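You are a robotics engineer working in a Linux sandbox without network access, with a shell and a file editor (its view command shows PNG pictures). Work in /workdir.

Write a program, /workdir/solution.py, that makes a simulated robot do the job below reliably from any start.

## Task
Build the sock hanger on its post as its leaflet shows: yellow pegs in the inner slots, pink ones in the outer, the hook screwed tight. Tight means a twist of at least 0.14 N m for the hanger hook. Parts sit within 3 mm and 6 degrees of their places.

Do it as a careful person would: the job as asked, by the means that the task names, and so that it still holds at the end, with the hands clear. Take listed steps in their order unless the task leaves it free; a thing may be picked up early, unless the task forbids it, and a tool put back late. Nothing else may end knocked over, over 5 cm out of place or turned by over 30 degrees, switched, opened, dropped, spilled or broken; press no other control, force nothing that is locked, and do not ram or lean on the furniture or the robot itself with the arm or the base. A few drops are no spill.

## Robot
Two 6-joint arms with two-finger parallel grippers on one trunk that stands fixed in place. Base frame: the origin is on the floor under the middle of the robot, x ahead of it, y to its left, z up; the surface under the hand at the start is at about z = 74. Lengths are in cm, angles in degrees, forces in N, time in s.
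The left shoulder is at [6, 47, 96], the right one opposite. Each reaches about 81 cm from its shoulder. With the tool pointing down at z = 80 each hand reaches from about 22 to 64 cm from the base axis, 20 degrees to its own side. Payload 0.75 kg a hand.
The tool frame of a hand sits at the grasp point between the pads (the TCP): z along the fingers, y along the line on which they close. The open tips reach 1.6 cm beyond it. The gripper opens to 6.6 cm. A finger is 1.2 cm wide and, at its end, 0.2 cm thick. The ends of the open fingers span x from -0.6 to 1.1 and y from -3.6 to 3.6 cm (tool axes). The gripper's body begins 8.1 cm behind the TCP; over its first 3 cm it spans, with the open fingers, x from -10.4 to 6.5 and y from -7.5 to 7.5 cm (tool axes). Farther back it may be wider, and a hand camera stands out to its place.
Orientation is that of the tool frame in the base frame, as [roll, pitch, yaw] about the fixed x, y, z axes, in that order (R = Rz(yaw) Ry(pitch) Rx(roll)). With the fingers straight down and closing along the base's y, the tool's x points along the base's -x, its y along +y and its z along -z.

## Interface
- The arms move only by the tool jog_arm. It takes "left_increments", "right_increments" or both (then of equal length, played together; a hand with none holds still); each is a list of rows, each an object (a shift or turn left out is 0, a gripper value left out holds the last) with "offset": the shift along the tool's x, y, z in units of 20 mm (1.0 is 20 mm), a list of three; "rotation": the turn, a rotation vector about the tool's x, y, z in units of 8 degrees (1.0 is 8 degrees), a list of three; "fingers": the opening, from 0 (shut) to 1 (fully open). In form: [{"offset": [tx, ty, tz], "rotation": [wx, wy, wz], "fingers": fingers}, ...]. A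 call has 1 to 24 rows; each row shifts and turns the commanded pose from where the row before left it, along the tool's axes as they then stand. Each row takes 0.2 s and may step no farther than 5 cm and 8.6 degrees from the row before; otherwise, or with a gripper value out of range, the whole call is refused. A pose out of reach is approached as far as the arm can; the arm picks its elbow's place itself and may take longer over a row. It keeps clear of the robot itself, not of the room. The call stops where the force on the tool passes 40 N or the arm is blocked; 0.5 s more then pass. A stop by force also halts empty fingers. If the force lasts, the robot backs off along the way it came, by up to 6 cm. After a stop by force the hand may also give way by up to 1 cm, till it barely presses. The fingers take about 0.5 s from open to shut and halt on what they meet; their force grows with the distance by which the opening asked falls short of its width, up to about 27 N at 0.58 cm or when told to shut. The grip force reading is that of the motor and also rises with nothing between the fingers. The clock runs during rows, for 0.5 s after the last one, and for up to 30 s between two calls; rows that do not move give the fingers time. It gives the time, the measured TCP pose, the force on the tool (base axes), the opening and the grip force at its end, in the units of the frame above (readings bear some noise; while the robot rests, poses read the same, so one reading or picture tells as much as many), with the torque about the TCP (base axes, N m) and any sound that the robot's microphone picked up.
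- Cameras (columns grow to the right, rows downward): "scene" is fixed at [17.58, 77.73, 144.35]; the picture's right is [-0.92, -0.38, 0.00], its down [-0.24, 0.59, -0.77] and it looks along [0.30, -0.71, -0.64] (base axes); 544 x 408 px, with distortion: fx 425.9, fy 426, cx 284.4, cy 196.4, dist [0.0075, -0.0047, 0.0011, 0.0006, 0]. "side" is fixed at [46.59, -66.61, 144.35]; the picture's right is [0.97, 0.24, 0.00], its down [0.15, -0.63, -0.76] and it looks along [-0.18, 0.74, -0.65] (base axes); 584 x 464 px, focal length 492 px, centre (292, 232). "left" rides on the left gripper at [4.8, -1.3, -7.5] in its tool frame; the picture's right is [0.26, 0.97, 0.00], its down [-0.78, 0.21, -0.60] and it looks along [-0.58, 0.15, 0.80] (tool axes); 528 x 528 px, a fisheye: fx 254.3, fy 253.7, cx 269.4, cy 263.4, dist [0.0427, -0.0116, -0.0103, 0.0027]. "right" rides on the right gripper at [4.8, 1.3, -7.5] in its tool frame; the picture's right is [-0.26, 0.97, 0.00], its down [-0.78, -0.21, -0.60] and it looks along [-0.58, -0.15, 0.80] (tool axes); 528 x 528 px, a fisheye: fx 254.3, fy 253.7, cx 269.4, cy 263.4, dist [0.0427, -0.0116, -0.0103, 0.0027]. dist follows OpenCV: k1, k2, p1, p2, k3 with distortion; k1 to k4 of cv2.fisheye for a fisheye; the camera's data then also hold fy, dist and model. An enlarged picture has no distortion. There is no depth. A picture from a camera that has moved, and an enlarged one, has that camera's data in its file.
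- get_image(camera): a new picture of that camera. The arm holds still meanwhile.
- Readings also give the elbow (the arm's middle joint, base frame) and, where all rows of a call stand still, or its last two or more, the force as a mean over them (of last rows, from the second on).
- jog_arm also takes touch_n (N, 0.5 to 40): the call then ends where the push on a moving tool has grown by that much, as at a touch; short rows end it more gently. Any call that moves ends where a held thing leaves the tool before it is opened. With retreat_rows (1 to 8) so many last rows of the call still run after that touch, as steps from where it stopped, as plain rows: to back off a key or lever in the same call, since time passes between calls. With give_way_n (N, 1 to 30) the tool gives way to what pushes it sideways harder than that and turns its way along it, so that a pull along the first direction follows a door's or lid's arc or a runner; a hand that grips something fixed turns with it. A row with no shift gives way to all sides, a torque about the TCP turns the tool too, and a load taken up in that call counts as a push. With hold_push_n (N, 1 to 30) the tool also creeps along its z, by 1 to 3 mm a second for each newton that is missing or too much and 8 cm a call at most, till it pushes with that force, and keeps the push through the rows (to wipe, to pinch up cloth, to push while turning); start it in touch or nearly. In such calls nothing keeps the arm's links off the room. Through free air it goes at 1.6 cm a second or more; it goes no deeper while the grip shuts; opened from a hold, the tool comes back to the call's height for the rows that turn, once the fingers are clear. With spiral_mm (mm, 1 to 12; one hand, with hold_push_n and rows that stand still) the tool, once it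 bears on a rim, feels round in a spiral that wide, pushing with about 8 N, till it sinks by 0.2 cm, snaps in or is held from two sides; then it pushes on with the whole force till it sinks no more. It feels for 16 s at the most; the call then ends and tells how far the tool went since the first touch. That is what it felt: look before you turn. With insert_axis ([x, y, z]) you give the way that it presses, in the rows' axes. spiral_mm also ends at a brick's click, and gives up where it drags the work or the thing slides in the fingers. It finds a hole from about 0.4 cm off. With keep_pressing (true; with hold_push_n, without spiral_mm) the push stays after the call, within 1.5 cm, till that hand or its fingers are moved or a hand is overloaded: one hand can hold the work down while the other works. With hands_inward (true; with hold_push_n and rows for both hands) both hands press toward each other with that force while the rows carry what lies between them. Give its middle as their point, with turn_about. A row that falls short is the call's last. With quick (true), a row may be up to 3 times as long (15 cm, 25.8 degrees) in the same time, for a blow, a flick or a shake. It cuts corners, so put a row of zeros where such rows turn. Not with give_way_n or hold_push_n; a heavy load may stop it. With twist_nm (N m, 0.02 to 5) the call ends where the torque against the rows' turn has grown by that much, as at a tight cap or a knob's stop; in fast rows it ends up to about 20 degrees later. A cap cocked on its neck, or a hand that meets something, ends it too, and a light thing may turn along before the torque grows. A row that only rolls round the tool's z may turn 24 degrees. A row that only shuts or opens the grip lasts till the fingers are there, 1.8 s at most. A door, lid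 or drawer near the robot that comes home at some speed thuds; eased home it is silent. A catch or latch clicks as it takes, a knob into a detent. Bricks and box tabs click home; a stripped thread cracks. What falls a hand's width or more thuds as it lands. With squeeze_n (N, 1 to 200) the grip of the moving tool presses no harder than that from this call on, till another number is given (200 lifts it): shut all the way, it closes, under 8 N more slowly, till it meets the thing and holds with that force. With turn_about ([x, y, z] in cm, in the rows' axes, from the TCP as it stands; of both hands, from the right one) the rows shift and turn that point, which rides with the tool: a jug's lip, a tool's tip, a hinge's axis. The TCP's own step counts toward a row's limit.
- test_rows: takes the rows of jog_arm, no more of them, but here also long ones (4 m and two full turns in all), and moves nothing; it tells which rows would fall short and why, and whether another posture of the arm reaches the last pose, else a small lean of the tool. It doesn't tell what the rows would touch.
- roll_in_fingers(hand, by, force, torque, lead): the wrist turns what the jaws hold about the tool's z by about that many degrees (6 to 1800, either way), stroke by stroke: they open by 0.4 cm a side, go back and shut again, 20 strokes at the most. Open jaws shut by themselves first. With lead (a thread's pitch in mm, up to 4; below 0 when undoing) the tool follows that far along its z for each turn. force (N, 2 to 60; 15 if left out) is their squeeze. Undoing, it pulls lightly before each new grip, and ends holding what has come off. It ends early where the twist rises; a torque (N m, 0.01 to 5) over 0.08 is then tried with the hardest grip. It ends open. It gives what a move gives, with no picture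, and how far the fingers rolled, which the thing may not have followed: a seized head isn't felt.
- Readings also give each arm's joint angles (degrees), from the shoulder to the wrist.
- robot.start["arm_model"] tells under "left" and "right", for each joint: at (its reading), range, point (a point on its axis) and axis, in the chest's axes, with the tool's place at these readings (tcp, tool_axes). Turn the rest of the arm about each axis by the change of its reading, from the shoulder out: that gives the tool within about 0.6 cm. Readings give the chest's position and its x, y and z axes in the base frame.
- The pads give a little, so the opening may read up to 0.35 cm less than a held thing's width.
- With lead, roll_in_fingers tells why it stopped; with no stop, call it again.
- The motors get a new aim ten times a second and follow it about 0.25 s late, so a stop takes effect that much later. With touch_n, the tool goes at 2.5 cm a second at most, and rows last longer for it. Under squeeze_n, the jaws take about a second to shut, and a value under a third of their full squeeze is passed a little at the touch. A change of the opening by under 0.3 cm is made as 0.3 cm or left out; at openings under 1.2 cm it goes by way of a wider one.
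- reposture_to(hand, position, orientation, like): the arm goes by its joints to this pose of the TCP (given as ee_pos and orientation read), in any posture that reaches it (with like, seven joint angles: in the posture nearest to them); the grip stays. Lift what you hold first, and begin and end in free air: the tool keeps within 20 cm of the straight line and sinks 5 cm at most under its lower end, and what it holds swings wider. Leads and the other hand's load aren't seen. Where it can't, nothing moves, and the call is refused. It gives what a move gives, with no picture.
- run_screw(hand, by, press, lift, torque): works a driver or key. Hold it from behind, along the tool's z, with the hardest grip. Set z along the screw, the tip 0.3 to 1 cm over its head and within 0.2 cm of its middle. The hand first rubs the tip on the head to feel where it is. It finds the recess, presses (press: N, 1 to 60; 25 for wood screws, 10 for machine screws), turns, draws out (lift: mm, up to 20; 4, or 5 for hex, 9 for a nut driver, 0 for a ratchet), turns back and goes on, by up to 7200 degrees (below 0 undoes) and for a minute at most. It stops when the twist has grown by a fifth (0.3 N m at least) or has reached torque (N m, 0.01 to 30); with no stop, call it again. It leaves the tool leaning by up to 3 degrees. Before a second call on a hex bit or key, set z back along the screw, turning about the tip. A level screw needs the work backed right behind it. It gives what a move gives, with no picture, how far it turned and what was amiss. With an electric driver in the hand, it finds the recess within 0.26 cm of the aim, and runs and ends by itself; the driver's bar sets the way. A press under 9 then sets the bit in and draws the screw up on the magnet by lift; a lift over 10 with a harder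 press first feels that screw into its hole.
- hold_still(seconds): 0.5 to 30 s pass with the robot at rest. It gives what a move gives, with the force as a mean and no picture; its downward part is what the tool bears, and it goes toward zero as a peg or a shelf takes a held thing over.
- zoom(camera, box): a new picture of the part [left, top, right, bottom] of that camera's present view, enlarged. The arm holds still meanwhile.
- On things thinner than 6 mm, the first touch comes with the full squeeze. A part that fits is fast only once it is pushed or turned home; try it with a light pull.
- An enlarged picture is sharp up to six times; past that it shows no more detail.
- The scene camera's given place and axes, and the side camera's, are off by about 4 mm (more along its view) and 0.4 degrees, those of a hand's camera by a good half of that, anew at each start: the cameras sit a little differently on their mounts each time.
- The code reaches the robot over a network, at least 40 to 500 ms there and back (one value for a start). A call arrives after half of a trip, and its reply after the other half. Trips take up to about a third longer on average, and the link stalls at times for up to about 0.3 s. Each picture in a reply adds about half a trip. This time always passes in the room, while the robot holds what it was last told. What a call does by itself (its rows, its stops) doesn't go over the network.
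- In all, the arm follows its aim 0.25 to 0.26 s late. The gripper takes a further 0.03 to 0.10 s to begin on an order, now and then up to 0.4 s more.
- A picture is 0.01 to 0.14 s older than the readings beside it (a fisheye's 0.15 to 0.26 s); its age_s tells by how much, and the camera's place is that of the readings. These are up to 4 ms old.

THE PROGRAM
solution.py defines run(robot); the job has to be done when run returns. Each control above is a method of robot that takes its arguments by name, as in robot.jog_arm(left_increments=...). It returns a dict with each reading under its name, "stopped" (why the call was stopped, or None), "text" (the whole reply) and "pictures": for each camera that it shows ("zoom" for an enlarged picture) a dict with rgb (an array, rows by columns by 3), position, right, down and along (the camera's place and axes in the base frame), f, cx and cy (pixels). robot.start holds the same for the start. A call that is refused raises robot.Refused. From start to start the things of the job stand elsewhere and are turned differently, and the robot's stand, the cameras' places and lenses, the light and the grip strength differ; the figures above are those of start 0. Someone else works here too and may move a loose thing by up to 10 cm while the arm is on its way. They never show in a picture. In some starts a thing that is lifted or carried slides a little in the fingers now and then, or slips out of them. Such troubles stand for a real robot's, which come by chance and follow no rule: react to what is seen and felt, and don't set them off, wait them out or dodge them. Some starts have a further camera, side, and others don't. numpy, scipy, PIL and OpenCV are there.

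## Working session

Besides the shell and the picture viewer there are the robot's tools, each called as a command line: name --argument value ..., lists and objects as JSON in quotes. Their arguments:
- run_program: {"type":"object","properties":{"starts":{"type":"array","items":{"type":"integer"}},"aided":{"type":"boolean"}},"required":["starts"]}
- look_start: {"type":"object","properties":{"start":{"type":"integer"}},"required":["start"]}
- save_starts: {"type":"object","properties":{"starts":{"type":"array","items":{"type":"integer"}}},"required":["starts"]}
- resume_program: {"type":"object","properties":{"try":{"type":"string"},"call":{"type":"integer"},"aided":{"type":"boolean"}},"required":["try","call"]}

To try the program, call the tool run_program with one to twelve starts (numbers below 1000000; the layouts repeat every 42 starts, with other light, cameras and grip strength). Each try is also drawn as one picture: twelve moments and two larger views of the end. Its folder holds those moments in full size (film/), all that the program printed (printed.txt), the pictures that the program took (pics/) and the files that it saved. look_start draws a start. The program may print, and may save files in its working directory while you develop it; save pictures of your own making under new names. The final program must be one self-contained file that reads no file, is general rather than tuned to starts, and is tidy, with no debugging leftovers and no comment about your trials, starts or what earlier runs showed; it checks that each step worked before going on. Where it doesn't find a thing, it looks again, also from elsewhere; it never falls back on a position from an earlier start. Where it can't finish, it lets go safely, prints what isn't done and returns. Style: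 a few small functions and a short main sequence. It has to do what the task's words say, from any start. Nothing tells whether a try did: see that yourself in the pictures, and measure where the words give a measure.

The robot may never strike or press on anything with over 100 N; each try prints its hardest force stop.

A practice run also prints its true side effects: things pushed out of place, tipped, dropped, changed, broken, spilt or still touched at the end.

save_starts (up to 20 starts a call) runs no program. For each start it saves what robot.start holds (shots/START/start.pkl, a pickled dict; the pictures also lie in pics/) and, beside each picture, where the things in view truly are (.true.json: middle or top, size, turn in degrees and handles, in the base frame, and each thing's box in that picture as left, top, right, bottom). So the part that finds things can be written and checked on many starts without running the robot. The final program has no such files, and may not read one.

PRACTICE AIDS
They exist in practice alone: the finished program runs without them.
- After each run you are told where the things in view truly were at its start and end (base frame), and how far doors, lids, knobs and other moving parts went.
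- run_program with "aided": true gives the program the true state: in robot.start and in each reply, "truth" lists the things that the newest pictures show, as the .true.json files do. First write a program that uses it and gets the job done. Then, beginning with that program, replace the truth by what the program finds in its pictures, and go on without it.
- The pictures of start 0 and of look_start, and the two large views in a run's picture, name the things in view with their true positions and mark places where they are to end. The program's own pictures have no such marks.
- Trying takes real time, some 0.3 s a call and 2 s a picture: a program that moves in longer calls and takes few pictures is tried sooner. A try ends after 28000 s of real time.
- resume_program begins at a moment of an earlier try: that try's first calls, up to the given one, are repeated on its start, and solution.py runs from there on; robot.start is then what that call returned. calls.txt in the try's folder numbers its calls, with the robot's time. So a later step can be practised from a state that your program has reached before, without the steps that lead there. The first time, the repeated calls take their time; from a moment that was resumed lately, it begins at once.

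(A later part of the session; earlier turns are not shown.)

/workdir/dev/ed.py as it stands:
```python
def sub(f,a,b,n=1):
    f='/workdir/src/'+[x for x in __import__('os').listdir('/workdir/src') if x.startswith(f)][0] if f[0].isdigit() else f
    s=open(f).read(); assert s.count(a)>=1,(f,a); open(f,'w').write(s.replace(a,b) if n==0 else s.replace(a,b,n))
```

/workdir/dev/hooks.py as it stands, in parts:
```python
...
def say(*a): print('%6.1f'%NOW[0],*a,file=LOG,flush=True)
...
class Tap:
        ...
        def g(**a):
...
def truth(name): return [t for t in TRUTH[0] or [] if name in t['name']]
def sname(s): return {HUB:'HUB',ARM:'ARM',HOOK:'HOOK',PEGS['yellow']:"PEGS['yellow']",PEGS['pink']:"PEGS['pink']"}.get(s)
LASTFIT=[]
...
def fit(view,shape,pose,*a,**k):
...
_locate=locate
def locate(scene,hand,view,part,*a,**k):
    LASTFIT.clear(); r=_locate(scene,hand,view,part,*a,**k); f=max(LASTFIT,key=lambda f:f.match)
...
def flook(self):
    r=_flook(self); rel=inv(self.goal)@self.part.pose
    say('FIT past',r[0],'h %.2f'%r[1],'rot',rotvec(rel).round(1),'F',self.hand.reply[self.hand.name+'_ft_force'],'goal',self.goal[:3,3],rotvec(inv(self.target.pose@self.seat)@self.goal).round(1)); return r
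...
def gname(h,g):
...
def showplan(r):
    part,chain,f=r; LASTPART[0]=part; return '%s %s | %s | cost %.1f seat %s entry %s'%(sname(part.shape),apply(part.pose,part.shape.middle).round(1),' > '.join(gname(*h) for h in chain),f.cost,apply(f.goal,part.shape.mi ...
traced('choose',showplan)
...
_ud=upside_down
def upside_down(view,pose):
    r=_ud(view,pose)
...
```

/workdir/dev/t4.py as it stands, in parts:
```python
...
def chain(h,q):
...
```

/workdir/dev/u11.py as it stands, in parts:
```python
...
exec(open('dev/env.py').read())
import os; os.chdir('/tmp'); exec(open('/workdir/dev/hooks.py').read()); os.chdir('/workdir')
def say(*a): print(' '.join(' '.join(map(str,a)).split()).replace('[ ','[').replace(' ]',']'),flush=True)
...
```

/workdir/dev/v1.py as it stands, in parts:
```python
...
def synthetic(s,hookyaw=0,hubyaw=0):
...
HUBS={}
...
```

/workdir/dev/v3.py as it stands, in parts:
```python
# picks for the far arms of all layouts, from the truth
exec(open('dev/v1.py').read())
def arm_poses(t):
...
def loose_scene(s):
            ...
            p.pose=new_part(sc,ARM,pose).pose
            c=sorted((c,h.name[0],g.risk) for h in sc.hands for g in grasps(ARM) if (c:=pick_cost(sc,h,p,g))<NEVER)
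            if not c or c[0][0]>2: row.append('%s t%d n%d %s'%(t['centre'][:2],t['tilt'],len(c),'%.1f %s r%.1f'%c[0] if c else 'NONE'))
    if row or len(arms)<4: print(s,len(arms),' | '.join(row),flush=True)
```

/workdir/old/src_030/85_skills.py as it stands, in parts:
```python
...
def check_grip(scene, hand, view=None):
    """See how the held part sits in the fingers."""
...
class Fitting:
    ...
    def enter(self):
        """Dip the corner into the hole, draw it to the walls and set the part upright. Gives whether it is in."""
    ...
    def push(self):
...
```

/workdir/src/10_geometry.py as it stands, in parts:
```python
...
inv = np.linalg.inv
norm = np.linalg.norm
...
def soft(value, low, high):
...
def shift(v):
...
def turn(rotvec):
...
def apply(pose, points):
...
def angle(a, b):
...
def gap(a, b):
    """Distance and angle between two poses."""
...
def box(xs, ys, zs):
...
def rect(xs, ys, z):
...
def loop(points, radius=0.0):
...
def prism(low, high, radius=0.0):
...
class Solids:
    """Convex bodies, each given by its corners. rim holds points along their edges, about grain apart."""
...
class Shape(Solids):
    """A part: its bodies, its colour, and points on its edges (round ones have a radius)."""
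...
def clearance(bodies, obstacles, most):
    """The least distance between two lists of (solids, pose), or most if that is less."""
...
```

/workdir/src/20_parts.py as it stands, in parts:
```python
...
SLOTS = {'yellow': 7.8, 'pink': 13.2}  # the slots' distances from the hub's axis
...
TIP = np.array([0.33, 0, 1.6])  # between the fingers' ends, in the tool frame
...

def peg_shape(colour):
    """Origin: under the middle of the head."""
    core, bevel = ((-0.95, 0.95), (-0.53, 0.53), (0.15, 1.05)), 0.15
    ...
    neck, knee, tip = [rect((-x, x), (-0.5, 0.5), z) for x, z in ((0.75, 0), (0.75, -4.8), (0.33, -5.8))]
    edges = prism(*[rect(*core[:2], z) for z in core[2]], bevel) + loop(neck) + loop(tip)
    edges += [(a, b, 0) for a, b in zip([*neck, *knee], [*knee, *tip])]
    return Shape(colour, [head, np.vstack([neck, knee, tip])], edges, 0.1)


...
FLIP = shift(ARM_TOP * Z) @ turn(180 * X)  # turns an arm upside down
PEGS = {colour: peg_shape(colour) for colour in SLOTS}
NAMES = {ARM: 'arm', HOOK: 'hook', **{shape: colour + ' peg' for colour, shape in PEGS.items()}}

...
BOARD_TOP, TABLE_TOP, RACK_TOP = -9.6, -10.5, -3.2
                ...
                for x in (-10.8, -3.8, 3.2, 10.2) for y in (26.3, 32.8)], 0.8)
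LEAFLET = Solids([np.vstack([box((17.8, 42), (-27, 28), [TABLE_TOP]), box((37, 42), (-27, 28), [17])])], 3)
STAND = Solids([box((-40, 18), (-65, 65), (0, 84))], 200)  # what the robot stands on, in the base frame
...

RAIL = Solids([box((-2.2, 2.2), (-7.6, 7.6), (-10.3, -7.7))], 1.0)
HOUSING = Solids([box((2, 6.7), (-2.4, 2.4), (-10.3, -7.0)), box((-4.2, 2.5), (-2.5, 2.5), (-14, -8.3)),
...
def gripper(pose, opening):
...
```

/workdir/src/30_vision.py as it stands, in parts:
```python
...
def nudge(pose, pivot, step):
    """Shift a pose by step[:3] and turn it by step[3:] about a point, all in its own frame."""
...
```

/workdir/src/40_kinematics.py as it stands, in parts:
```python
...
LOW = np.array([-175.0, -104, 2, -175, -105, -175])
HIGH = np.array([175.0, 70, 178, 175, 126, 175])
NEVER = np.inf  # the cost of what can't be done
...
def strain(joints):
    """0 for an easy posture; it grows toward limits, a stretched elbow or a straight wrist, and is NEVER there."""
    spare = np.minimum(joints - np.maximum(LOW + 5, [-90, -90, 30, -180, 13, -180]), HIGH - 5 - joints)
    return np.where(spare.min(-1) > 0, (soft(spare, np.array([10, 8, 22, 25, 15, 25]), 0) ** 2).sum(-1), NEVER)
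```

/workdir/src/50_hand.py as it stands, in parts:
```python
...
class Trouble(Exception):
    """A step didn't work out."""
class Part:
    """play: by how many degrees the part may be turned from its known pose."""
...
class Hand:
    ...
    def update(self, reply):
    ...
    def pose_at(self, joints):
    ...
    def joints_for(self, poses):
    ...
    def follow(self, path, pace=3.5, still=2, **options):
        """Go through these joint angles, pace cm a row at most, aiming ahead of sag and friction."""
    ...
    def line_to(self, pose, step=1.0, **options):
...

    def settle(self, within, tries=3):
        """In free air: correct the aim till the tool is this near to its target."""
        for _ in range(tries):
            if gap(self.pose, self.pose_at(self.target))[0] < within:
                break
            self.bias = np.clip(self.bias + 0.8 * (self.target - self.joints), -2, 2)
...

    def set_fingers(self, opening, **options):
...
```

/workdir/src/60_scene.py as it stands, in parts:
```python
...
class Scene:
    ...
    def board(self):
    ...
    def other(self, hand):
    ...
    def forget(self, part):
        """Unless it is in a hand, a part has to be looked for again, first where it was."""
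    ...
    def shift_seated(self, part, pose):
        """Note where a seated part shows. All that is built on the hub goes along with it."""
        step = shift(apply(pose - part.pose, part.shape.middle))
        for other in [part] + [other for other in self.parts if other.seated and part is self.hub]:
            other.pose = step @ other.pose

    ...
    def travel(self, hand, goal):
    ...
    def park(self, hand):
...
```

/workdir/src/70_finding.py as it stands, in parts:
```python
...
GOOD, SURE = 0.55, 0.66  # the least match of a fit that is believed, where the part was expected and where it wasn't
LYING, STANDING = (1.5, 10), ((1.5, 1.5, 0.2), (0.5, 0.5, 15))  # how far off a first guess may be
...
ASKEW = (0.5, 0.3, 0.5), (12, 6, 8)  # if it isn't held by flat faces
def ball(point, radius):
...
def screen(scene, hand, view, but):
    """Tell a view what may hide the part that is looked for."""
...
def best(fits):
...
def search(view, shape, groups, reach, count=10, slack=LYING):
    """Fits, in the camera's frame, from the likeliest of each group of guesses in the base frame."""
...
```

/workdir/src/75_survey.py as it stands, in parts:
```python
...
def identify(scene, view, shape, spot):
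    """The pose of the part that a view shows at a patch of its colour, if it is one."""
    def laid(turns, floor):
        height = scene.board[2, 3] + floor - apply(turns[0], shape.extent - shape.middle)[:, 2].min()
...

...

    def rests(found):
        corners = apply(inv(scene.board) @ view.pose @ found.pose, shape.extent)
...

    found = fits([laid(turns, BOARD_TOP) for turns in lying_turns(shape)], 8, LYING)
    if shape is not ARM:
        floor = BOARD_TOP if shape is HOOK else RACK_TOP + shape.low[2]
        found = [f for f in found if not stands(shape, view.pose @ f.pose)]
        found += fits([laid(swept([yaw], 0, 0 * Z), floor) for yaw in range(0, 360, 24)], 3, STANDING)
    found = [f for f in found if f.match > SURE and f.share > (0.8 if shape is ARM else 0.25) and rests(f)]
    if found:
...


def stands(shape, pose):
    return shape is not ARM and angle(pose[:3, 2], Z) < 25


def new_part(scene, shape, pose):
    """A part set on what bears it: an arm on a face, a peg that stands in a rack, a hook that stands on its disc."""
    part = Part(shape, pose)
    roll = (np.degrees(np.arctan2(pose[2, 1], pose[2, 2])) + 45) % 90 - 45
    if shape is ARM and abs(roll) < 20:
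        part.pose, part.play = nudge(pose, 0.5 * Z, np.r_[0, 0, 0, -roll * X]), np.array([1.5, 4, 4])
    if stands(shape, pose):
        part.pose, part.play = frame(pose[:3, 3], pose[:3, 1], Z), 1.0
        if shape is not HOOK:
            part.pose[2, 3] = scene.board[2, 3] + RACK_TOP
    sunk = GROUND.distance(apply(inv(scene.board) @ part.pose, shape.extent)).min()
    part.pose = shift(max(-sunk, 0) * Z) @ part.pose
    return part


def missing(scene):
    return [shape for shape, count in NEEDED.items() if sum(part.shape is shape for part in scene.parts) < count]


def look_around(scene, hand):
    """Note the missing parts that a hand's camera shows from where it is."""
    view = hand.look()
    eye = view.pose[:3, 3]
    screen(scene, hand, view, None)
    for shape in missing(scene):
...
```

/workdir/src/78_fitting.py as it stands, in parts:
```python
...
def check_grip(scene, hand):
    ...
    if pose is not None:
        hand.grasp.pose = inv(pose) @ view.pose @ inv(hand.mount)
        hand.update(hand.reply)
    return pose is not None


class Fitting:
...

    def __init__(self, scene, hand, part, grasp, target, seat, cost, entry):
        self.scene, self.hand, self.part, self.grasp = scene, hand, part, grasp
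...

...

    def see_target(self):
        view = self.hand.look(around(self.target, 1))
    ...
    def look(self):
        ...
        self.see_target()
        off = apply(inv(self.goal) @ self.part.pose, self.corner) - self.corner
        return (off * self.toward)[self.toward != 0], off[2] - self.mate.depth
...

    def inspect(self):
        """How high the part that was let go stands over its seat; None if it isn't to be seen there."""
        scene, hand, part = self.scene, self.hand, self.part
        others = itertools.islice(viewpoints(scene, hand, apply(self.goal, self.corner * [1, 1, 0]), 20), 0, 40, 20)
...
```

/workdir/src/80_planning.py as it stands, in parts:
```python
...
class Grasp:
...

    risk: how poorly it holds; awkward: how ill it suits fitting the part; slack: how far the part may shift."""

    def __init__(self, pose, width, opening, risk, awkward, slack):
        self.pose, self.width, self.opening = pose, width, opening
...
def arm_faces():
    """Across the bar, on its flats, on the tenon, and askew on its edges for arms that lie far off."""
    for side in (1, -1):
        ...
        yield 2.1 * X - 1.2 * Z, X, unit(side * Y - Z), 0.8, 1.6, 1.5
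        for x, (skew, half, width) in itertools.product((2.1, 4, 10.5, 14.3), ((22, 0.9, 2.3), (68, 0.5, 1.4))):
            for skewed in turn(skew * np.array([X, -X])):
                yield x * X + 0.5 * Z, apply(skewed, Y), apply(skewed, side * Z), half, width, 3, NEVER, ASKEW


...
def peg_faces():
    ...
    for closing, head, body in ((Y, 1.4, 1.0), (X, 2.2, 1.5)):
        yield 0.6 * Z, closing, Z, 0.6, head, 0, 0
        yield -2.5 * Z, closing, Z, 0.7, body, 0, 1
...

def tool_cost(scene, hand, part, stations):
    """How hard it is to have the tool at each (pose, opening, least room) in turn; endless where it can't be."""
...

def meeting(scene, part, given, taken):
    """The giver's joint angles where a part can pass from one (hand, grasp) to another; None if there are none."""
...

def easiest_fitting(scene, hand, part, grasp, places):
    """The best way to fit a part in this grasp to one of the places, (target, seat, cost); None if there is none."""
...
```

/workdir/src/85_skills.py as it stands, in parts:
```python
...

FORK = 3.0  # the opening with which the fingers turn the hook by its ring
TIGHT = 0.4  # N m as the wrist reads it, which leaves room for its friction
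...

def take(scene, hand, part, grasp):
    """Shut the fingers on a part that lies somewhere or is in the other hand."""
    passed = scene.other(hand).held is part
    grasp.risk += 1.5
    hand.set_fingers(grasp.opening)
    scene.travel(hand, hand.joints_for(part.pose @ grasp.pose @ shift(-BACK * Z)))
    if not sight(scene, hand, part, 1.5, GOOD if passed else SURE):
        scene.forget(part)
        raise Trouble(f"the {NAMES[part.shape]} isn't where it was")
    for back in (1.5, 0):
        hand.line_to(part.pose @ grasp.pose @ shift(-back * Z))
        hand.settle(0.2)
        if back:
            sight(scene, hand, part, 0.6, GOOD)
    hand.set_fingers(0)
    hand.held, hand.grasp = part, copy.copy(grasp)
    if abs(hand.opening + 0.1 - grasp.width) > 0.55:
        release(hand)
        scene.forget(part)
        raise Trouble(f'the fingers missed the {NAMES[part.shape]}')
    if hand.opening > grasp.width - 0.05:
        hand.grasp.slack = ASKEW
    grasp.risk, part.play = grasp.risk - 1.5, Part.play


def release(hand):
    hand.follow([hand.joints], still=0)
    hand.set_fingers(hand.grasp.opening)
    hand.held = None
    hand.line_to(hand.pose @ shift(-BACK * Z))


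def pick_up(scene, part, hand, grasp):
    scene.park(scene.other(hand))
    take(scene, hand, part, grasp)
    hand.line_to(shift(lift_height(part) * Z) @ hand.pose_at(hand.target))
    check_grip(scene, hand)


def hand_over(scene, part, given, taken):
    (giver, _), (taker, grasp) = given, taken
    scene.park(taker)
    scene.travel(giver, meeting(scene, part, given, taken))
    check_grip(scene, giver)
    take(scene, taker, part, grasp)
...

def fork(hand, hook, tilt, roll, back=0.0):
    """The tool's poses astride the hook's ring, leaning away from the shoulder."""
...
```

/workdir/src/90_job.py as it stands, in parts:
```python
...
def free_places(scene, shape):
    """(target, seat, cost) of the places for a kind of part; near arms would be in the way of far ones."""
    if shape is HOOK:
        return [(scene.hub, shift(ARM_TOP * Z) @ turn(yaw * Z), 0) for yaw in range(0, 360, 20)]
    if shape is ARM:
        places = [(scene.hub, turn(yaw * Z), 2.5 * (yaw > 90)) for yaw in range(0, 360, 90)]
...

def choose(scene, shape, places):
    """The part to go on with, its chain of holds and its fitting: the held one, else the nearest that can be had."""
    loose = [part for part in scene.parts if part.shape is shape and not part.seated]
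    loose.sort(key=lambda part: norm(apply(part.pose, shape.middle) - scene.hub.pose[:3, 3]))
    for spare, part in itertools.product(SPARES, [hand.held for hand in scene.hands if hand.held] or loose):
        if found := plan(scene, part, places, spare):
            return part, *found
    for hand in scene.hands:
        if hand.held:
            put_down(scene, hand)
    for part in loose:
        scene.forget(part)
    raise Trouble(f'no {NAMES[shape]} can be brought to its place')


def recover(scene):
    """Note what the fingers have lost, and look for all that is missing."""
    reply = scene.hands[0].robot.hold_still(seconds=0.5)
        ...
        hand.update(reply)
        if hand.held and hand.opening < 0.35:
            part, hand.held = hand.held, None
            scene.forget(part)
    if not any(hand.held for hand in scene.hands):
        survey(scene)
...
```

View /workdir/runs/033_start4/film/04_213s.png

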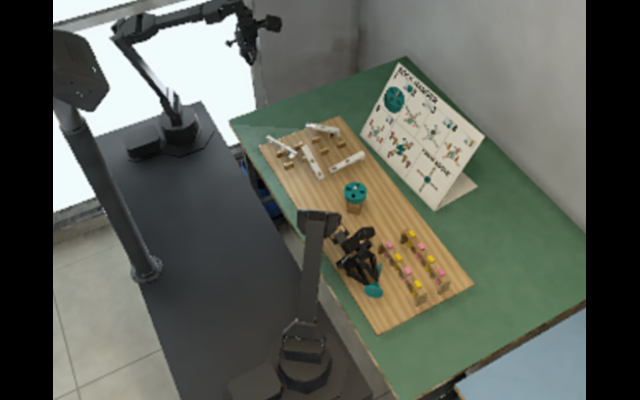

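```bash
cd /workdir && python - <<'E'
exec(open('/workdir/dev/ed.py').read())
s=open('src/80_planning.py').read()
a=s.index('def tool_cost'); b=s.index('def meeting')
s=s[:a]+'''class Lifting:
    """A part's way from where it lies. stations: (its pose, how far back the tool is, fingers open, least room)."""
    cost = 0

    def __init__(self, part):
        self.height = 7.5 if part.shape in PEGS.values() and part.pose[2, 2] > 0.9 else 4.0
        self.stations = [(part.pose, 0.3, False, 0.2), (part.pose, 0.3, True, 0.2), (part.pose, 1.5, True, 0.35),
                         (part.pose, BACK, True, 0.5), (shift(self.height * Z) @ part.pose, 0, False, 0.5)]


def easiest(scene, hand, part, choice, ways):
    """(cost, way) for each grasp of a choice that can go one of the ways; far worse ones than the best are left out."""
    tools = np.array([grasp.pose @ shift(-0.5 * Z * (grasp is hand.grasp)) for grasp in choice])
    joints = hand.joints_for(np.array([[pose @ tools @ shift(-back * Z) for pose, back, *_ in way.stations] for way in ways]))
    costs = strain(joints).max(1) + np.where(np.ptp(joints, axis=1).max(-1) > 60, NEVER, 0) + [[way.cost] for way in ways]
    costs += [grasp.risk if isinstance(ways[0], Lifting) else grasp.awkward for grasp in choice]
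    things, found, limit = scene.things([part]), {}, NEVER
    for k, n in zip(*np.unravel_index(np.argsort(costs, None), costs.shape)):
        cost, grasp = costs[k, n], choice[n]
        if cost >= limit:
            break
        for posture, (*_, wide, least) in zip(joints[k, :, n], ways[k].stations):
            if cost < NEVER and grasp not in found:
                room = clearance(hand.bodies(posture, grasp.opening if wide else grasp.width), things, 2 * least + 0.2)
                cost += NEVER if room < least else soft(room, 2 * least + 0.2, least)
        if cost < NEVER and grasp not in found:
            found[grasp], limit = (cost, ways[k]), min(limit, cost + 2 * HANDOVER)
    return found


'''+s[b:]
a=s.index('def easiest_fitting')
s=s[:a]+'''def plan(scene, parts, places):
    """The cheapest chain of (hand, grasp) that takes one of these parts to one of the places: (part, chain, fitting).

    Near arms come first, since seated ones would cover them."""
    shape, starts, ends = parts[0].shape, [], {}
    for hand in scene.hands:
        choice = grasps(shape) + [hand.grasp] * (hand.held in parts)
        ways = [Fitting(scene, hand, *place, MATES[shape], entry) for place in places for entry in MATES[shape].entries]
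        fitted = easiest(scene, hand, parts[0], [grasp for grasp in choice if grasp.awkward < NEVER], ways)
        ends.update({(hand, grasp): end for grasp, end in fitted.items()})
        for part in parts:
            far = (shape is ARM) * norm(apply(part.pose, shape.middle) - scene.hub.pose[:3, 3])
            picks = {hand.grasp: (0, None)} if hand.held is part else {} if scene.other(hand).held is part else easiest(
                scene, hand, part, choice, [Lifting(part)])
            starts += [(cost + far, part, [(hand, grasp)]) for grasp, (cost, _) in picks.items()]
    relays = [(hand, grasp) for hand in scene.hands for grasp in grasps(shape) if grasp.risk < 0.5]
    holds = [*ends, *(relays[k] for k in scene.random.permutation(len(relays))[:100])]
    least = {hand: min((cost for cost, way in ends.values() if way.hand is hand), default=NEVER) for hand in scene.hands}
    queue, reached, order = [], set(), itertools.count()

    def offer(cost, part, chain):
        hand = chain[-1][0]
        passing = HANDOVER + min(least[scene.other(hand)], HANDOVER + least[hand])
        for rest, way in ((passing, None), ends.get(chain[-1], (NEVER, None))):
            if rest < NEVER:
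                heapq.heappush(queue, (cost + rest, next(order), cost, part, chain, way))

    for start in starts:
        offer(*start)
    while queue:
        *_, cost, part, chain, way = heapq.heappop(queue)
        if (way or chain[-1] not in reached) and (len(chain) == 1 or meeting(scene, part, *chain[-2:]) is not None):
            if way:
                return part, chain, way
            reached.add(chain[-1])
            for hand, grasp in holds:
                if hand is not chain[-1][0] and (hand, grasp) not in reached and grasp is not hand.grasp:
                    offer(cost + HANDOVER + grasp.risk, part, chain + [(hand, grasp)])
'''
open('src/80_planning.py','w').write(s)
sub('80','''    """Across the bar, on its flats, on the tenon, and askew on its edges for arms that lie far off."""''','''    """Across the bar, on its flats, on the tenon; and, for arms that lie far off, rolled or turned askew."""''')
sub('80','''                yield x * X + 0.5 * Z, apply(skewed, Y), apply(skewed, side * Z), half, width, 3, NEVER, ASKEW
''','''                yield x * X + 0.5 * Z, apply(skewed, Y), apply(skewed, side * Z), half, width, 7, NEVER, ASKEW
        for x, (skew, extra) in itertools.product((3.4, 13.2), ((25, 1.2), (-25, 1.2), (40, 2.4), (-40, 2.4))):
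            for closing, up, half, width in ((Y, side * Z, 0.5, 2.2), (Z, side * Y, 1.1, 1.0)):
                yield x * X + 0.5 * Z, apply(turn(skew * up), closing), up, half, width + extra, 6 + extra, NEVER, ASKEW
''')
sub('80','''yield 0.6 * Z, closing, Z, 0.6, head, 0, 0''','''yield 0.6 * Z, closing, Z, 0.45, head, 0, 0''')

# fitting: independent of the grasp
s=open('src/78_fitting.py').read()
a=s.index('    def __init__(self, scene, hand, part, grasp, target'); b=s.index('    def see_target')
s=s[:a]+'''    def __init__(self, scene, hand, target, seat, cost, mate, entry):
        self.scene, self.hand, self.target, self.seat, self.goal = scene, hand, target, seat, target.pose @ seat
        self.mate, (self.corner, self.toward), self.cost = mate, entry, cost + scene.random.uniform(0, 0.2)
        home = self.pose(0, 0, -mate.carry)
        self.stations = [(home, 0.3, True, 0.2), (self.pose(1, 0, -0.5), 0, False, 0.5),
                         (self.pose(1, 0, 2), 1.5, False, 1.0), (home, BACK, True, 0.5)]

    def pose(self, lean, aside, height):
        """The part's pose with the corner so far past its walls and so high over the rim."""
        tilt = turn(lean * np.cross(Z, self.toward) * self.mate.tilt)
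        return self.goal @ shift(self.corner + aside * self.toward + (self.mate.depth + height) * Z) @ tilt @ shift(-self.corner)

    def tool(self, lean, aside, height):
        return self.pose(lean, aside, height) @ self.hand.grasp.pose

    def waiting(self):
        return self.tool(1, 0, 2) @ shift(-1.5 * Z)

'''+s[b:]
s=s.replace('inv(self.goal) @ self.part.pose','inv(self.goal) @ self.hand.held.pose')
s=s.replace('''    def inspect(self):''','''    def inspect(self, part):''').replace('scene, hand, part = self.scene, self.hand, self.part','scene, hand = self.scene, self.hand')
s=s.replace('''        hand.grasp.pose = inv(pose) @ view.pose @ inv(hand.mount)
''','''        hand.grasp.pose, hand.grasp.seen = inv(pose) @ view.pose @ inv(hand.mount), True
''')
open('src/78_fitting.py','w').write(s)
sub('80','''    risk: how poorly it holds; awkward: how ill it suits fitting the part; slack: how far the part may shift."""
''','''    risk: how poorly it holds; awkward: how ill it suits fitting the part; slack: how far the part may shift."""
    seen = False
''')
sub('40','[-90, -90, 30, -180, 13, -180]','[-90, -90, 30, -180, 11, -180]')
sub('20','RAIL = Solids([box((-2.2, 2.2), (-7.6, 7.6), (-10.3, -7.7))], 1.0)','RAIL = Solids([box((-2.4, 2.4), (-8, 8), (-10.5, -7.5))], 1.0)')
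sub('20','box((17.8, 42), (-27, 28), [TABLE_TOP]), box((37, 42), (-27, 28), [17])','box((18, 42), (-23.5, 24), [TABLE_TOP]), box((37, 42), (-25, 25), [17])')

# job
s=open('src/90_job.py').read()
a=s.index('def choose'); b=s.index('def recover')
s=s[:a]+'''def choose(scene, shape, places):
    """The part to go on with, its chain of holds and its fitting."""
    loose = [part for part in scene.parts if part.shape is shape and not part.seated]
    parts = [hand.held for hand in scene.hands if hand.held] or loose
    if found := parts and plan(scene, parts, places):
        return found
    for hand in scene.hands:
        if hand.held:
            put_down(scene, hand)
    for part in parts:
        scene.forget(part)
    raise Trouble(f'no {NAMES[shape]} can be brought to its place')


'''+s[b:]
s=s.replace('''@ turn(yaw * Z), 0)
                  for arm in''','''@ turn(yaw * Z), 4 * (gap(arm.pose, scene.hub.pose)[1] > 45))
                  for arm in''')
s=s.replace('''near arms would be in the way of far ones."""''','''far ones are to be filled first."""''')
open('src/90_job.py','w').write(s)
sub('dev/hooks.py' if 0 else '/workdir/dev/hooks.py',"rel=inv(self.goal)@self.part.pose","rel=inv(self.goal)@self.hand.held.pose")
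sub('/workdir/dev/hooks.py',"| cost %.1f seat %s entry %s'","| cost %.1f seat %s entry %s'")
sub('/workdir/dev/v3.py',"c=sorted((c,h.name[0],g.risk) for h in sc.hands for g in grasps(ARM) if (c:=pick_cost(sc,h,p,g))<NEVER)","c=sorted((c,h.name[0],g.risk,gname(h,g)) for h in sc.hands for g,(c,_) in easiest(sc,h,p,grasps(ARM),[Lifting(p)]).items())")
sub('/workdir/dev/v3.py',"'%.1f %s r%.1f'%c[0]","'%.1f %s r%.1f %s'%c[0]")
E
time python dev/v3.py "[2,8,10,24,26,40,12,21,22,33,38,17]"
```

```text
2 4 [70.6, 27.5] t180 n0 NONE | [63.1, -0.3] t9 n12 9.1 l r8.4 l tip[3.7 0.3 0.3] z[ 0.7  0.6 -0.5] x[-0.4 -0.3 -0.9] w4.6
8 4 [55.2, 25.3] t90 n11 3.2 l r1.7 l tip[ 2.1  0.4 -1.1] z[0.  1.  0.3] x[ 0.   0.3 -1. ] w1.6 | [64.6, 9.7] t9 n0 NONE
10 4 [69.9, 28.2] t90 n9 3.2 l r1.0 l tip[14.  -0.6  0.5] z[-0.5 -0.9  0. ] x[-0.9  0.5  0. ] w1.0 | [69.9, 28.2] t90 n16 8.1 l r7.6 l tip[14.3  0.2  0.6] z[-0.3  0.9  0.4] x[-1.  -0.2 -0.1] w1.4
26 4 [54.0, 3.9] t9 n88 7.1 l r7.1 l tip[2.4 0.1 0.2] z[ 0.7  0.3 -0.7] x[ 0.7 -0.3  0.7] w2.3
40 4 [60.3, -4.3] t9 n24 7.4 l r7.1 l tip[2.4 0.1 0.2] z[ 0.7  0.3 -0.7] x[ 0.7 -0.3  0.7] w2.3
real	1m3.615s
user	1m1.675s
sys	0m0.469s
```

```bash
cd /workdir && python - <<'E'
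exec(open('/workdir/dev/ed.py').read())
sub('80','((22, 0.9, 2.3), (68, 0.5, 1.4))','((22, 0.9, 2.3), (45, 0.9, 2.3), (68, 0.5, 1.4))')
E
cat > dev/v5.py <<'E'
exec(open('dev/v3.py').read())
s=int(sys.argv[1]); sc,arms=loose_scene(s); p=min(arms,key=lambda a:norm(np.array(a[1]['centre'][:2])-eval(sys.argv[2])))[0]
G=grasps(ARM); res=[]; names=['ground','post','racks','rests','leaflet','stand','hub']+['part']*20
for h in sc.hands:
    st=Lifting(p).stations; tools=np.array([g.pose for g in G]); J=h.joints_for(np.array([pose@tools@shift(-b*Z) for pose,b,*_ in st]))
    lo=np.maximum(LOW+5,[-90,-90,30,-180,11,-180]); viol=np.maximum(lo-J,J-(HIGH-5)).max(0).clip(0)
    for n in np.flatnonzero(viol.sum(1)<12):
        g=G[n]; worst=min((clearance([b],[o],1)-least,names[k],i,bi) for i,(_,_,wide,least) in enumerate(st[:2]) for bi,b in enumerate(h.bodies(J[i,n],g.opening if wide else g.width)[:3]) for k,o in enumerate(sc.things([p])[:7]))
        res.append((viol[n].sum()/10+max(0,-worst[0])*2,gname(h,g),round(g.risk,1),J[0,n].round(),viol[n].round(),round(float(worst[0]),2),*worst[1:]))
for r in sorted(res,key=lambda r:r[0])[:10]: say(round(r[0],2),*r[1:])
E
python dev/v5.py 2 "(70,27)"; python dev/v5.py 8 "(64,9)"
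```

```text
0.12 l tip[13.2 -0. 0.4] z[-0.5 0.5 0.7] x[0.5 -0.5 0.7] w4.6 11.0 [-2. 66. 48. -51. 50. 85.] [0. 1. 0. 0. 0. 0.] 0.04 ground 1 0
0.45 l tip[2.1 0.3 -0.9] z[0. 0.7 0.7] x[0. -0.7 0.7] w1.6 3.5 [-26. 58. 63. 39. 20. -50.] [0. 0. 0. 0. 0. 0.] -0.22 leaflet 1 0
0.46 l tip[2.1 0.2 -0.8] z[0. 0.5 0.9] x[0. 0.9 -0.5] w1.6 3.5 [-24. 64. 45. 12. 44. 157.] [0. 0. 0. 0. 0. 0.] -0.23 leaflet 1 0
0.47 l tip[2.1 0.2 -0.8] z[0. 0.5 0.9] x[0. -0.9 0.5] w1.6 3.5 [-24. 65. 41. 11. 46. -22.] [0. 0. 0. 0. 0. 0.] -0.23 leaflet 1 0
0.47 l tip[2.1 0.3 -0.9] z[0. 0.7 0.7] x[0. -0.7 0.7] w1.6 1.5 [-26. 58. 63. 39. 20. -50.] [0. 0. 0. 0. 0. 0.] -0.23 leaflet 1 0
0.48 l tip[13.2 -0. 0.4] z[-0.5 0.5 0.7] x[-0.5 0.5 -0.7] w4.6 9.0 [-1. 66. 49. -51. 49. -94.] [0. 1. 0. 0. 0. 0.] -0.18 ground 1 0
0.48 l tip[13.2 -0. 0.4] z[-0.5 0.5 0.7] x[-0.5 0.5 -0.7] w4.6 11.0 [-1. 66. 49. -51. 49. -94.] [0. 1. 0. 0. 0. 0.] -0.18 ground 1 0
0.51 l tip[2.1 0.2 -0.8] z[0. 0.5 0.9] x[0. 0.9 -0.5] w1.6 3.8 [-24. 64. 44. 12. 44. 157.] [0. 0. 0. 0. 0. 0.] -0.26 leaflet 1 0
0.53 l tip[13.2 -0. 0.4] z[-0.5 0.5 0.7] x[0.5 -0.5 0.7] w4.6 9.0 [-2. 66. 48. -51. 50. 85.] [0. 1. 0. 0. 0. 0.] -0.2 ground 1 0
0.54 l tip[2.1 0.2 -0.8] z[0. 0.5 0.9] x[0. -0.9 0.5] w1.6 3.8 [-24. 65. 41. 11. 46. -22.] [0. 0. 0. 0. 0. 0.] -0.26 leaflet 1 0
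0.0 l tip[2.4 -0.2 0.3] z[0.7 -0.5 -0.5] x[-0.7 -0.5 -0.5] w2.3 7.1 [-48. 61. 58. 65. 41. -155.] [0. 0. 0. 0. 0. 0.] 0.21 hub 0 2
0.0 l tip[2.4 -0.2 0.3] z[0.7 -0.5 -0.5] x[-0.7 -0.5 -0.5] w2.3 9.1 [-48. 61. 58. 65. 41. -155.] [0. 0. 0. 0. 0. 0.] 0.21 hub 0 2
0.0 l tip[2.4 -0.2 0.3] z[0.7 -0.5 -0.5] x[0.7 0.5 0.5] w2.3 7.1 [-48. 62. 56. 65. 42. 26.] [0. 0. 0. 0. 0. 0.] 0.67 ground 1 0
0.0 l tip[2.4 -0.3 0.2] z[0.5 -0.6 -0.6] x[-0.9 -0.4 -0.4] w2.3 7.1 [-43. 55. 67. 54. 23. -143.] [0. 0. 0. 0. 0. 0.] 0.67 ground 1 0
0.0 l tip[2.4 -0.3 0.2] z[0.5 -0.6 -0.6] x[-0.9 -0.4 -0.4] w2.3 9.1 [-43. 55. 67. 54. 23. -143.] [0. 0. 0. 0. 0. 0.] 0.8 ground 0 0
0.0 l tip[2.4 -0.3 0.2] z[0.5 -0.6 -0.6] x[0.9 0.4 0.4] w2.3 7.1 [-43. 56. 66. 54. 24. 37.] [0. 0. 0. 0. 0. 0.] 0.77 ground 1 0
0.0 l tip[2.1 -0.5 0.] z[0. -0.7 -0.7] x[-1. 0. 0.] w2.3 7.2 [-31. 57. 64. -50. 26. -35.] [0. 0. 0. 0. 0. 0.] 0.67 ground 1 0
0.0 l tip[2.1 -0.5 0.] z[0. -0.7 -0.7] x[1. 0. 0.] w2.3 7.2 [-32. 56. 65. -50. 25. 144.] [0. 0. 0. 0. 0. 0.] 0.57 ground 1 0
0.0 l tip[1.9 -0.4 0.1] z[-0.3 -0.7 -0.7] x[-1. 0.2 0.2] w2.3 7.2 [-26. 64. 51. -59. 45. -27.] [0. 0. 0. 0. 0. 0.] 0.64 ground 1 0
0.0 l tip[1.9 -0.4 0.1] z[-0.3 -0.7 -0.7] x[1. -0.2 -0.2] w2.3 7.2 [-26. 63. 53. -60. 45. 154.] [0. 0. 0. 0. 0. 0.] 0.58 ground 1 0
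```

```bash
cd /workdir && python - <<'E'
exec(open('/workdir/dev/ed.py').read())
sub('20','box((18, 42), (-23.5, 24), [TABLE_TOP])','box((18.3, 42), (-22.7, 22.7), [TABLE_TOP])')
sub('20','box((37, 42), (-25, 25), [17])','box((37, 42), (-24, 24), [17])')
sub('40','''    spare = np.minimum(joints - np.maximum(LOW + 5, [-90, -90, 30, -180, 11, -180]), HIGH - 5 - joints)''',
'''    spare = np.minimum(joints - [-90, -90, 30, -170, 11, -170], [90, 66.5, 170, 170, 121, 170] - joints)''')
# head-only pegs
sub('20','''def peg_shape(colour):
    """Origin: under the middle of the head."""''','''def peg_shapes(colour):
    """A peg, and its head alone. Origin: under the middle of the head."""''')
sub('20','''    edges = prism(*[rect(*core[:2], z) for z in core[2]], bevel) + loop(neck) + loop(tip)
    edges += [(a, b, 0) for a, b in zip([*neck, *knee], [*knee, *tip])]
    return Shape(colour, [head, np.vstack([neck, knee, tip])], edges, 0.1)''','''    edges = prism(*[rect(*core[:2], z) for z in core[2]], bevel)
    body = loop(neck) + loop(tip) + [(a, b, 0) for a, b in zip([*neck, *knee], [*knee, *tip])]
    return Shape(colour, [head, np.vstack([neck, knee, tip])], edges + body, 0.1), Shape(colour, [head], edges, 0.07)''')
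sub('20','''PEGS = {colour: peg_shape(colour) for colour in SLOTS}
''','''HEADS = dict(map(peg_shapes, SLOTS))  # what shows of each kind of peg over its rack
PEGS = {shape.colour: shape for shape in HEADS}
''')
s=open('src/70_finding.py').read()
a=s.index('def locate'); b=s.index('def upside_down')
s=s[:a]+'''def stands(shape, pose):
    return shape is not ARM and angle(pose[:3, 2], Z) < 25


def locate(scene, hand, view, part, reach, least=GOOD):
    """Where a view shows a part that is expected within reach of its known pose; None if it doesn't."""
    screen(scene, hand, view, part)
    shape, guess, slack, axes, pivot = part.shape, inv(view.pose) @ part.pose, (0.5, part.play), np.eye(3), part.shape.middle
    turns = np.vstack([0 * Z, scene.random.normal(0, 6, (24, 3))])
    if part is hand.held:
        guess, slack, axes = inv(hand.grasp.pose @ hand.mount), hand.grasp.slack, hand.grasp.pose[:3, :3]
        pivot = apply(hand.grasp.pose, TIP)
        turns = np.vstack([np.linspace(-48, 48, 25)[:, None] * axis for axis in (axes[:, 1], axes[:, 2], part.pose[2, :3])])
    elif stands(shape, part.pose) and part.pose[2, 3] < scene.board[2, 3] - 1:
        shape = HEADS.get(shape, shape)
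    fits = [fit(view, shape, guess, slack, span, axes) for span in (6, 12, 24)]
    for span in (8, 12, 24) * 4:
        step = np.concatenate([axes @ scene.random.normal(0, 0.6 * np.array(s), 3) for s in slack])
        start = nudge(best(fits).pose if span == 8 else guess, pivot, step)
        fits.append(fit(view, shape, guess, slack, span, axes, start))
    if best(fits).match < least + 0.05 and not part.seated:
        guesses = np.array([nudge(view.pose @ guess, pivot, np.r_[0, 0, 0, t]) for t in turns])
        fits += search(view, shape, guesses[:, None], reach, 6, LYING if shape is part.shape else STANDING)
    found = best(fits)
    return view.pose @ found.pose if found.match > least and found.share > 0.15 else None


'''+s[b:]
open('src/70_finding.py','w').write(s)
sub('75','''def stands(shape, pose):
    return shape is not ARM and angle(pose[:3, 2], Z) < 25


''','')
s=open('src/75_survey.py').read()
a=s.index('    def laid'); b=s.index('    def rests')
s=s[:a]+'''    def fits(shown, groups, floor, count, slack):
        heights = [scene.board[2, 3] + floor - apply(turns[0], shown.extent - shown.middle)[:, 2].min() for turns in groups]
        groups = [shift(along(view.pose[:3, 3], spot, height)) @ turns @ shift(-shown.middle)
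                  for turns, height in zip(groups, heights)]
        return [polish(scene, view, shown, found, slack, int(100 * max(0, found.match - 0.5)))
                for found in search(view, shown, groups, 4, count, slack)]

'''+s[b:]
s=s.replace('''    found = fits([laid(turns, BOARD_TOP) for turns in lying_turns(shape)], 8, LYING)
    if shape is not ARM:
        floor = BOARD_TOP if shape is HOOK else RACK_TOP + shape.low[2]
        found = [f for f in found if not stands(shape, view.pose @ f.pose)]
        found += fits([laid(swept([yaw], 0, 0 * Z), floor) for yaw in range(0, 360, 24)], 3, STANDING)
''','''    found = [f for f in fits(shape, lying_turns(shape), BOARD_TOP, 8, LYING) if not stands(shape, view.pose @ f.pose)]
    if shape is not ARM:
        found += fits(HEADS.get(shape, shape), [swept([yaw], 0, 0 * Z) for yaw in range(0, 360, 24)],
                      BOARD_TOP if shape is HOOK else RACK_TOP, 3, STANDING)
''')
open('src/75_survey.py','w').write(s)
sub('60','''        """Note where a seated part shows. All that is built on the hub goes along with it."""
        step = shift(apply(pose - part.pose, part.shape.middle))
        for other in [part] + [other for other in self.parts if other.seated and part is self.hub]:''','''        """Note where a seated part shows. The hub takes the board along, and all that is on it."""
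        step = shift(apply(pose - part.pose, part.shape.middle))
        for other in [part] + [other for other in self.parts if part is self.hub and other is not self.hands[0].held
                               and other is not self.hands[1].held]:''')
sub('50','''            if gap(self.pose, self.pose_at(self.target))[0] < within:
                break''','''            if self.miss() < within or norm(self.reply[self.name + '_ft_force']) > 18:
                break''')
sub('50','''    def settle(self''','''    def miss(self):
        return gap(self.pose, self.pose_at(self.target))[0]

    def settle(self''')
s=open('src/85_skills.py').read()
a=s.index('def take'); b=s.index('def fork')
s=s[:a]+'''def take(scene, hand, part, grasp):
    """Shut the fingers on a part that lies somewhere or is in the other hand."""
    grasp.risk += 1.5
    hand.set_fingers(grasp.opening)
    scene.travel(hand, hand.joints_for(part.pose @ grasp.pose @ shift(-BACK * Z)))
    if not sight(scene, hand, part, 1.5, GOOD if scene.other(hand).held else SURE):
        scene.forget(part)
        raise Trouble(f"the {NAMES[part.shape]} isn't where it was")
    for back in (1.5, 0):
        if clearance(gripper(part.pose @ grasp.pose, grasp.opening)[1:], scene.things([part]), 0.1) <= 0:
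            raise Trouble(f'there is no room to take the {NAMES[part.shape]} this way')
        hand.line_to(part.pose @ grasp.pose @ shift(-back * Z))
        hand.settle(0.2)
        if hand.miss() > 0.9:
            hand.line_to(hand.pose @ shift(-BACK * Z))
            raise Trouble(f'the {hand.name} hand meets something')
        if back:
            sight(scene, hand, part, 0.6, GOOD)
    hand.set_fingers(0)
    hand.held, hand.grasp = part, copy.copy(grasp)
    if hand.opening < EMPTY or grasp.slack is not ASKEW and abs(hand.opening + 0.1 - grasp.width) > 0.55:
        release(hand)
        scene.forget(part)
        raise Trouble(f'the fingers missed the {NAMES[part.shape]}')
    if hand.opening > grasp.width - 0.05:
        hand.grasp.slack = ASKEW
    grasp.risk, part.play = grasp.risk - 1.5, Part.play


def release(hand):
    hand.follow([hand.joints], still=0)
    hand.set_fingers(hand.grasp.opening)
    hand.held = None
    hand.line_to(hand.pose @ shift(-BACK * Z))


def pick_up(scene, part, hand, grasp):
    scene.park(scene.other(hand))
    height = Lifting(part).height
    take(scene, hand, part, grasp)
    hand.line_to(shift(height * Z) @ hand.pose_at(hand.target))
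    check_grip(scene, hand)


def hand_over(scene, part, given, taken):
    (giver, _), (taker, grasp) = given, taken
    scene.park(taker)
    joints = meeting(scene, part, given, taken)
    scene.travel(giver, joints)
    check_grip(scene, giver)
    take(scene, taker, part, grasp)
    release(giver)
    scene.park(giver)
    taker.update(giver.reply)
    check_grip(scene, taker)


def resting_tool(scene, hand, turned):
    """The tool's pose, turned like this but for its heading, with the held part on a free spot; None if there is none."""
    part = hand.held
    corners = np.vstack([apply(turned @ inv(hand.grasp.pose), part.shape.extent), apply(turned, ball(TIP, 1.0))])
    spots = apply(scene.board, FREE_SPOTS[norm(FREE_SPOTS[:, :2], axis=1) > 20])
    tools = (shift(spots)[:, None] @ turn(np.arange(0, 360, 20)[:, None] * Z)
             @ shift(-np.r_[corners[:, :2].mean(0), corners[:, 2].min()]) @ turned).reshape(-1, 4, 4)
    costs = sum(strain(hand.joints_for(shift(height * Z) @ tools @ shift(-back * Z))) for height, back in ((3, 0), (0, BACK)))
    costs += norm(tools[:, :2, 3] - hand.pose[:2, 3], axis=1) / 20
    things = scene.things()
    return next((tools[k] for k in np.argsort(costs) if costs[k] < NEVER
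                 and scene.room(hand, hand.joints_for(tools[k]), 3, things[1:]) >= 3
                 and clearance(gripper(tools[k], hand.grasp.opening) + gripper(tools[k] @ shift(-BACK * Z), hand.grasp.opening),
                               things, 0.5) >= 0.5), None)


def put_down(scene, hand):
    """Set the held part on a free spot of the board; the hook on its disc, if that can be."""
    part = hand.held
    turns = [hand.grasp.pose] * (part.shape is HOOK) + [turn(tilt * Y) for tilt in (180, 150)]
    tool = next((tool for turned in turns if (tool := resting_tool(scene, hand, turned)) is not None), None)
    if tool is None:
        raise Trouble(f'there is no room to put the {NAMES[part.shape]} down')
    scene.park(scene.other(hand))
    scene.travel(hand, hand.joints_for(shift(3 * Z) @ tool))
    hand.line_to(shift(-0.5 * Z) @ tool, 0.5, touch_n=25)
    release(hand)
    scene.forget(part)


def insert(scene, fitting):
    hand, part, target = fitting.hand, fitting.hand.held, fitting.target
    scene.park(scene.other(hand))
    scene.travel(hand, hand.joints_for(fitting.waiting()))
    check_grip(scene, hand)
    if not hand.grasp.seen:
        raise Trouble(f"the {NAMES[part.shape]} isn't made out in the fingers")
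    fitting.see_target()
    if not any(fitting.enter() for _ in range(3)):
        hand.grasp.awkward += 2
        hand.line_to(fitting.waiting())
        raise Trouble(f"the {NAMES[part.shape]} doesn't go in")
    fitting.push()
    release(hand)
    part.pose, part.seated, part.play = target.pose @ fitting.seat, True, 2.5
    height = fitting.inspect(part)
    if height is None:
        scene.forget(part)
        raise Trouble(f"the {NAMES[part.shape]} didn't stay in its place")
    if height > 1.0:
        part.pose, part.seated = part.pose @ shift(height * Z), False
        raise Trouble(f'the {NAMES[part.shape]} stands too high')


'''+s[b:]
s=s.replace('''FORK = 3.0 ''','''EMPTY = 0.35  # fingers that shut closer than this hold nothing
FORK = 3.0 ''')
s=s.replace('''    joints = meeting(scene, part, given, taken)
    scene.travel(giver, joints)
''','''    scene.travel(giver, meeting(scene, part, given, taken))
''')
open('src/85_skills.py','w').write(s)
sub('90','''    """Note what the fingers have lost, and look for all that is missing."""''','''    """Note what the fingers have lost, put down what can't be made out in them, and look for all that is missing."""''')
sub('90','''        if hand.held and hand.opening < 0.35:
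            part, hand.held = hand.held, None
            scene.forget(part)
''','''        if hand.held and hand.opening < EMPTY:
            part, hand.held = hand.held, None
            scene.forget(part)
    for hand in scene.hands:
        if hand.held:
            scene.park(scene.other(hand))
            scene.park(hand)
            if not check_grip(scene, hand):
                put_down(scene, hand)
''')
sub('/workdir/dev/hooks.py',"""def sname(s): return {HUB:'HUB',""","""def sname(s): return {HUB:'HUB',**{v:'HEAD' for v in HEADS.values()},""")
E
cat > dev/v6.py <<'E'
# plan the pegs for every hub position
exec(open('dev/v1.py').read())
say=lambda *a:None
for hub,ss in sorted(HUBS.items())[int(sys.argv[1])::2]:
    sc=synthetic(ss[0],np.random.uniform(0,360),np.random.uniform(-3,3)); row=[]; t0=time.time()
    for shape in [PEGS['yellow']]*4+[PEGS['pink']]*4:
        loose=[p for p in sc.parts if p.shape is shape and not p.seated]; r=plan(sc,loose,free_places(sc,shape))
        if not r: row.append('NONE'); continue
        part,chain,f=r; part.pose,part.seated=f.goal,True
        row.append('%d:'%sc.parts.index(f.target)+''.join(h.name[0]+('H' if apply(g.pose,TIP)[2]>-1 else 'B')+('n' if g.opening-g.width<1 else '') for h,g in chain)+'/%.1f'%(easiest(sc,f.hand,part,[chain[-1][1]],[f])[chain[-1][1]][0]-f.cost))
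    print(hub,' '.join(row),'%.0fs'%(time.time()-t0),flush=True)
E
(python dev/v6.py 0 > /tmp/o0 2>&1 & python dev/v6.py 1 > /tmp/o1 2>&1; wait); sort /tmp/o0 /tmp/o1
```

```text
(40.2, -4.0) 0:rH/0.0 3:rH/0.0 2:rH/0.0 1:rHlB/3.0 0:rH/0.0 3:rH/0.0 2:rH/0.1 1:rH/0.9 70s
(40.2, 6.0) 0:rH/0.1 3:rH/0.0 2:rH/0.2 1:rHlB/3.0 0:rH/0.1 3:rH/0.0 2:rH/0.4 1:rHlH/2.8 75s
(45.2, -4.0) 0:rH/0.1 3:rH/0.0 2:rH/0.1 NONE 0:rH/0.1 3:rH/0.0 2:rH/0.1 1:rHlB/3.3 67s
(45.2, -9.0) 0:rH/0.0 3:rH/0.0 2:rH/0.0 1:rHlB/3.6 0:rH/0.0 3:rH/0.0 2:rH/0.0 1:rH/0.8 61s
(45.2, 1.0) 0:rH/0.1 3:rH/0.0 2:rH/0.1 NONE 0:rH/0.1 3:rH/0.0 2:rH/0.2 1:rHlH/2.9 65s
(45.2, 11.0) 0:rH/0.6 3:rH/0.1 2:rH/0.8 1:rHlB/2.4 0:rH/0.7 3:rH/0.1 2:lH/1.1 1:rHlH/2.3 63s
(45.2, 6.0) 0:rH/0.2 3:rH/0.1 2:rH/0.5 1:rHlB/3.0 0:rH/0.2 3:rH/0.0 2:rH/0.5 1:rHlH/2.6 60s
(50.2, -4.0) 0:rH/0.1 3:rH/0.0 2:rH/0.1 NONE 0:rH/0.2 3:rH/0.0 2:rH/0.1 1:rHlH/3.1 54s
(50.2, -9.0) 0:rH/0.1 3:rH/0.0 2:rH/0.1 1:rBlH/0.7 0:rH/0.1 3:rH/0.0 2:rH/0.1 1:rHlB/3.4 52s
(50.2, 1.0) 0:rH/0.2 3:rH/0.1 2:rH/0.3 1:rHlB/3.0 0:rH/0.2 3:rH/0.0 2:rH/0.4 1:rHlH/2.4 52s
(50.2, 11.0) 3:rH/0.2 2:rH/1.1 0:rHlBrH/1.5 1:rHlB/2.4 0:rH/1.5 3:rH/0.1 2:rH/1.1 1:rHlH/2.3 51s
(50.2, 6.0) 0:rH/0.7 3:rH/0.1 2:rH/0.6 1:rHlB/2.6 0:rH/0.6 3:rH/0.0 2:rH/0.6 1:rHlH/2.4 49s
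(55.2, -4.0) 0:rH/0.3 3:rH/0.1 2:rH/0.2 1:rHlB/3.5 0:rH/0.4 3:rH/0.0 2:rH/0.2 1:rHlH/2.7 31s
(55.2, 1.0) 0:rH/0.5 3:rH/0.1 2:rH/0.5 1:rHlB/2.8 0:rH/0.5 3:rH/0.0 2:rH/0.6 1:rHlB/2.4 36s
```

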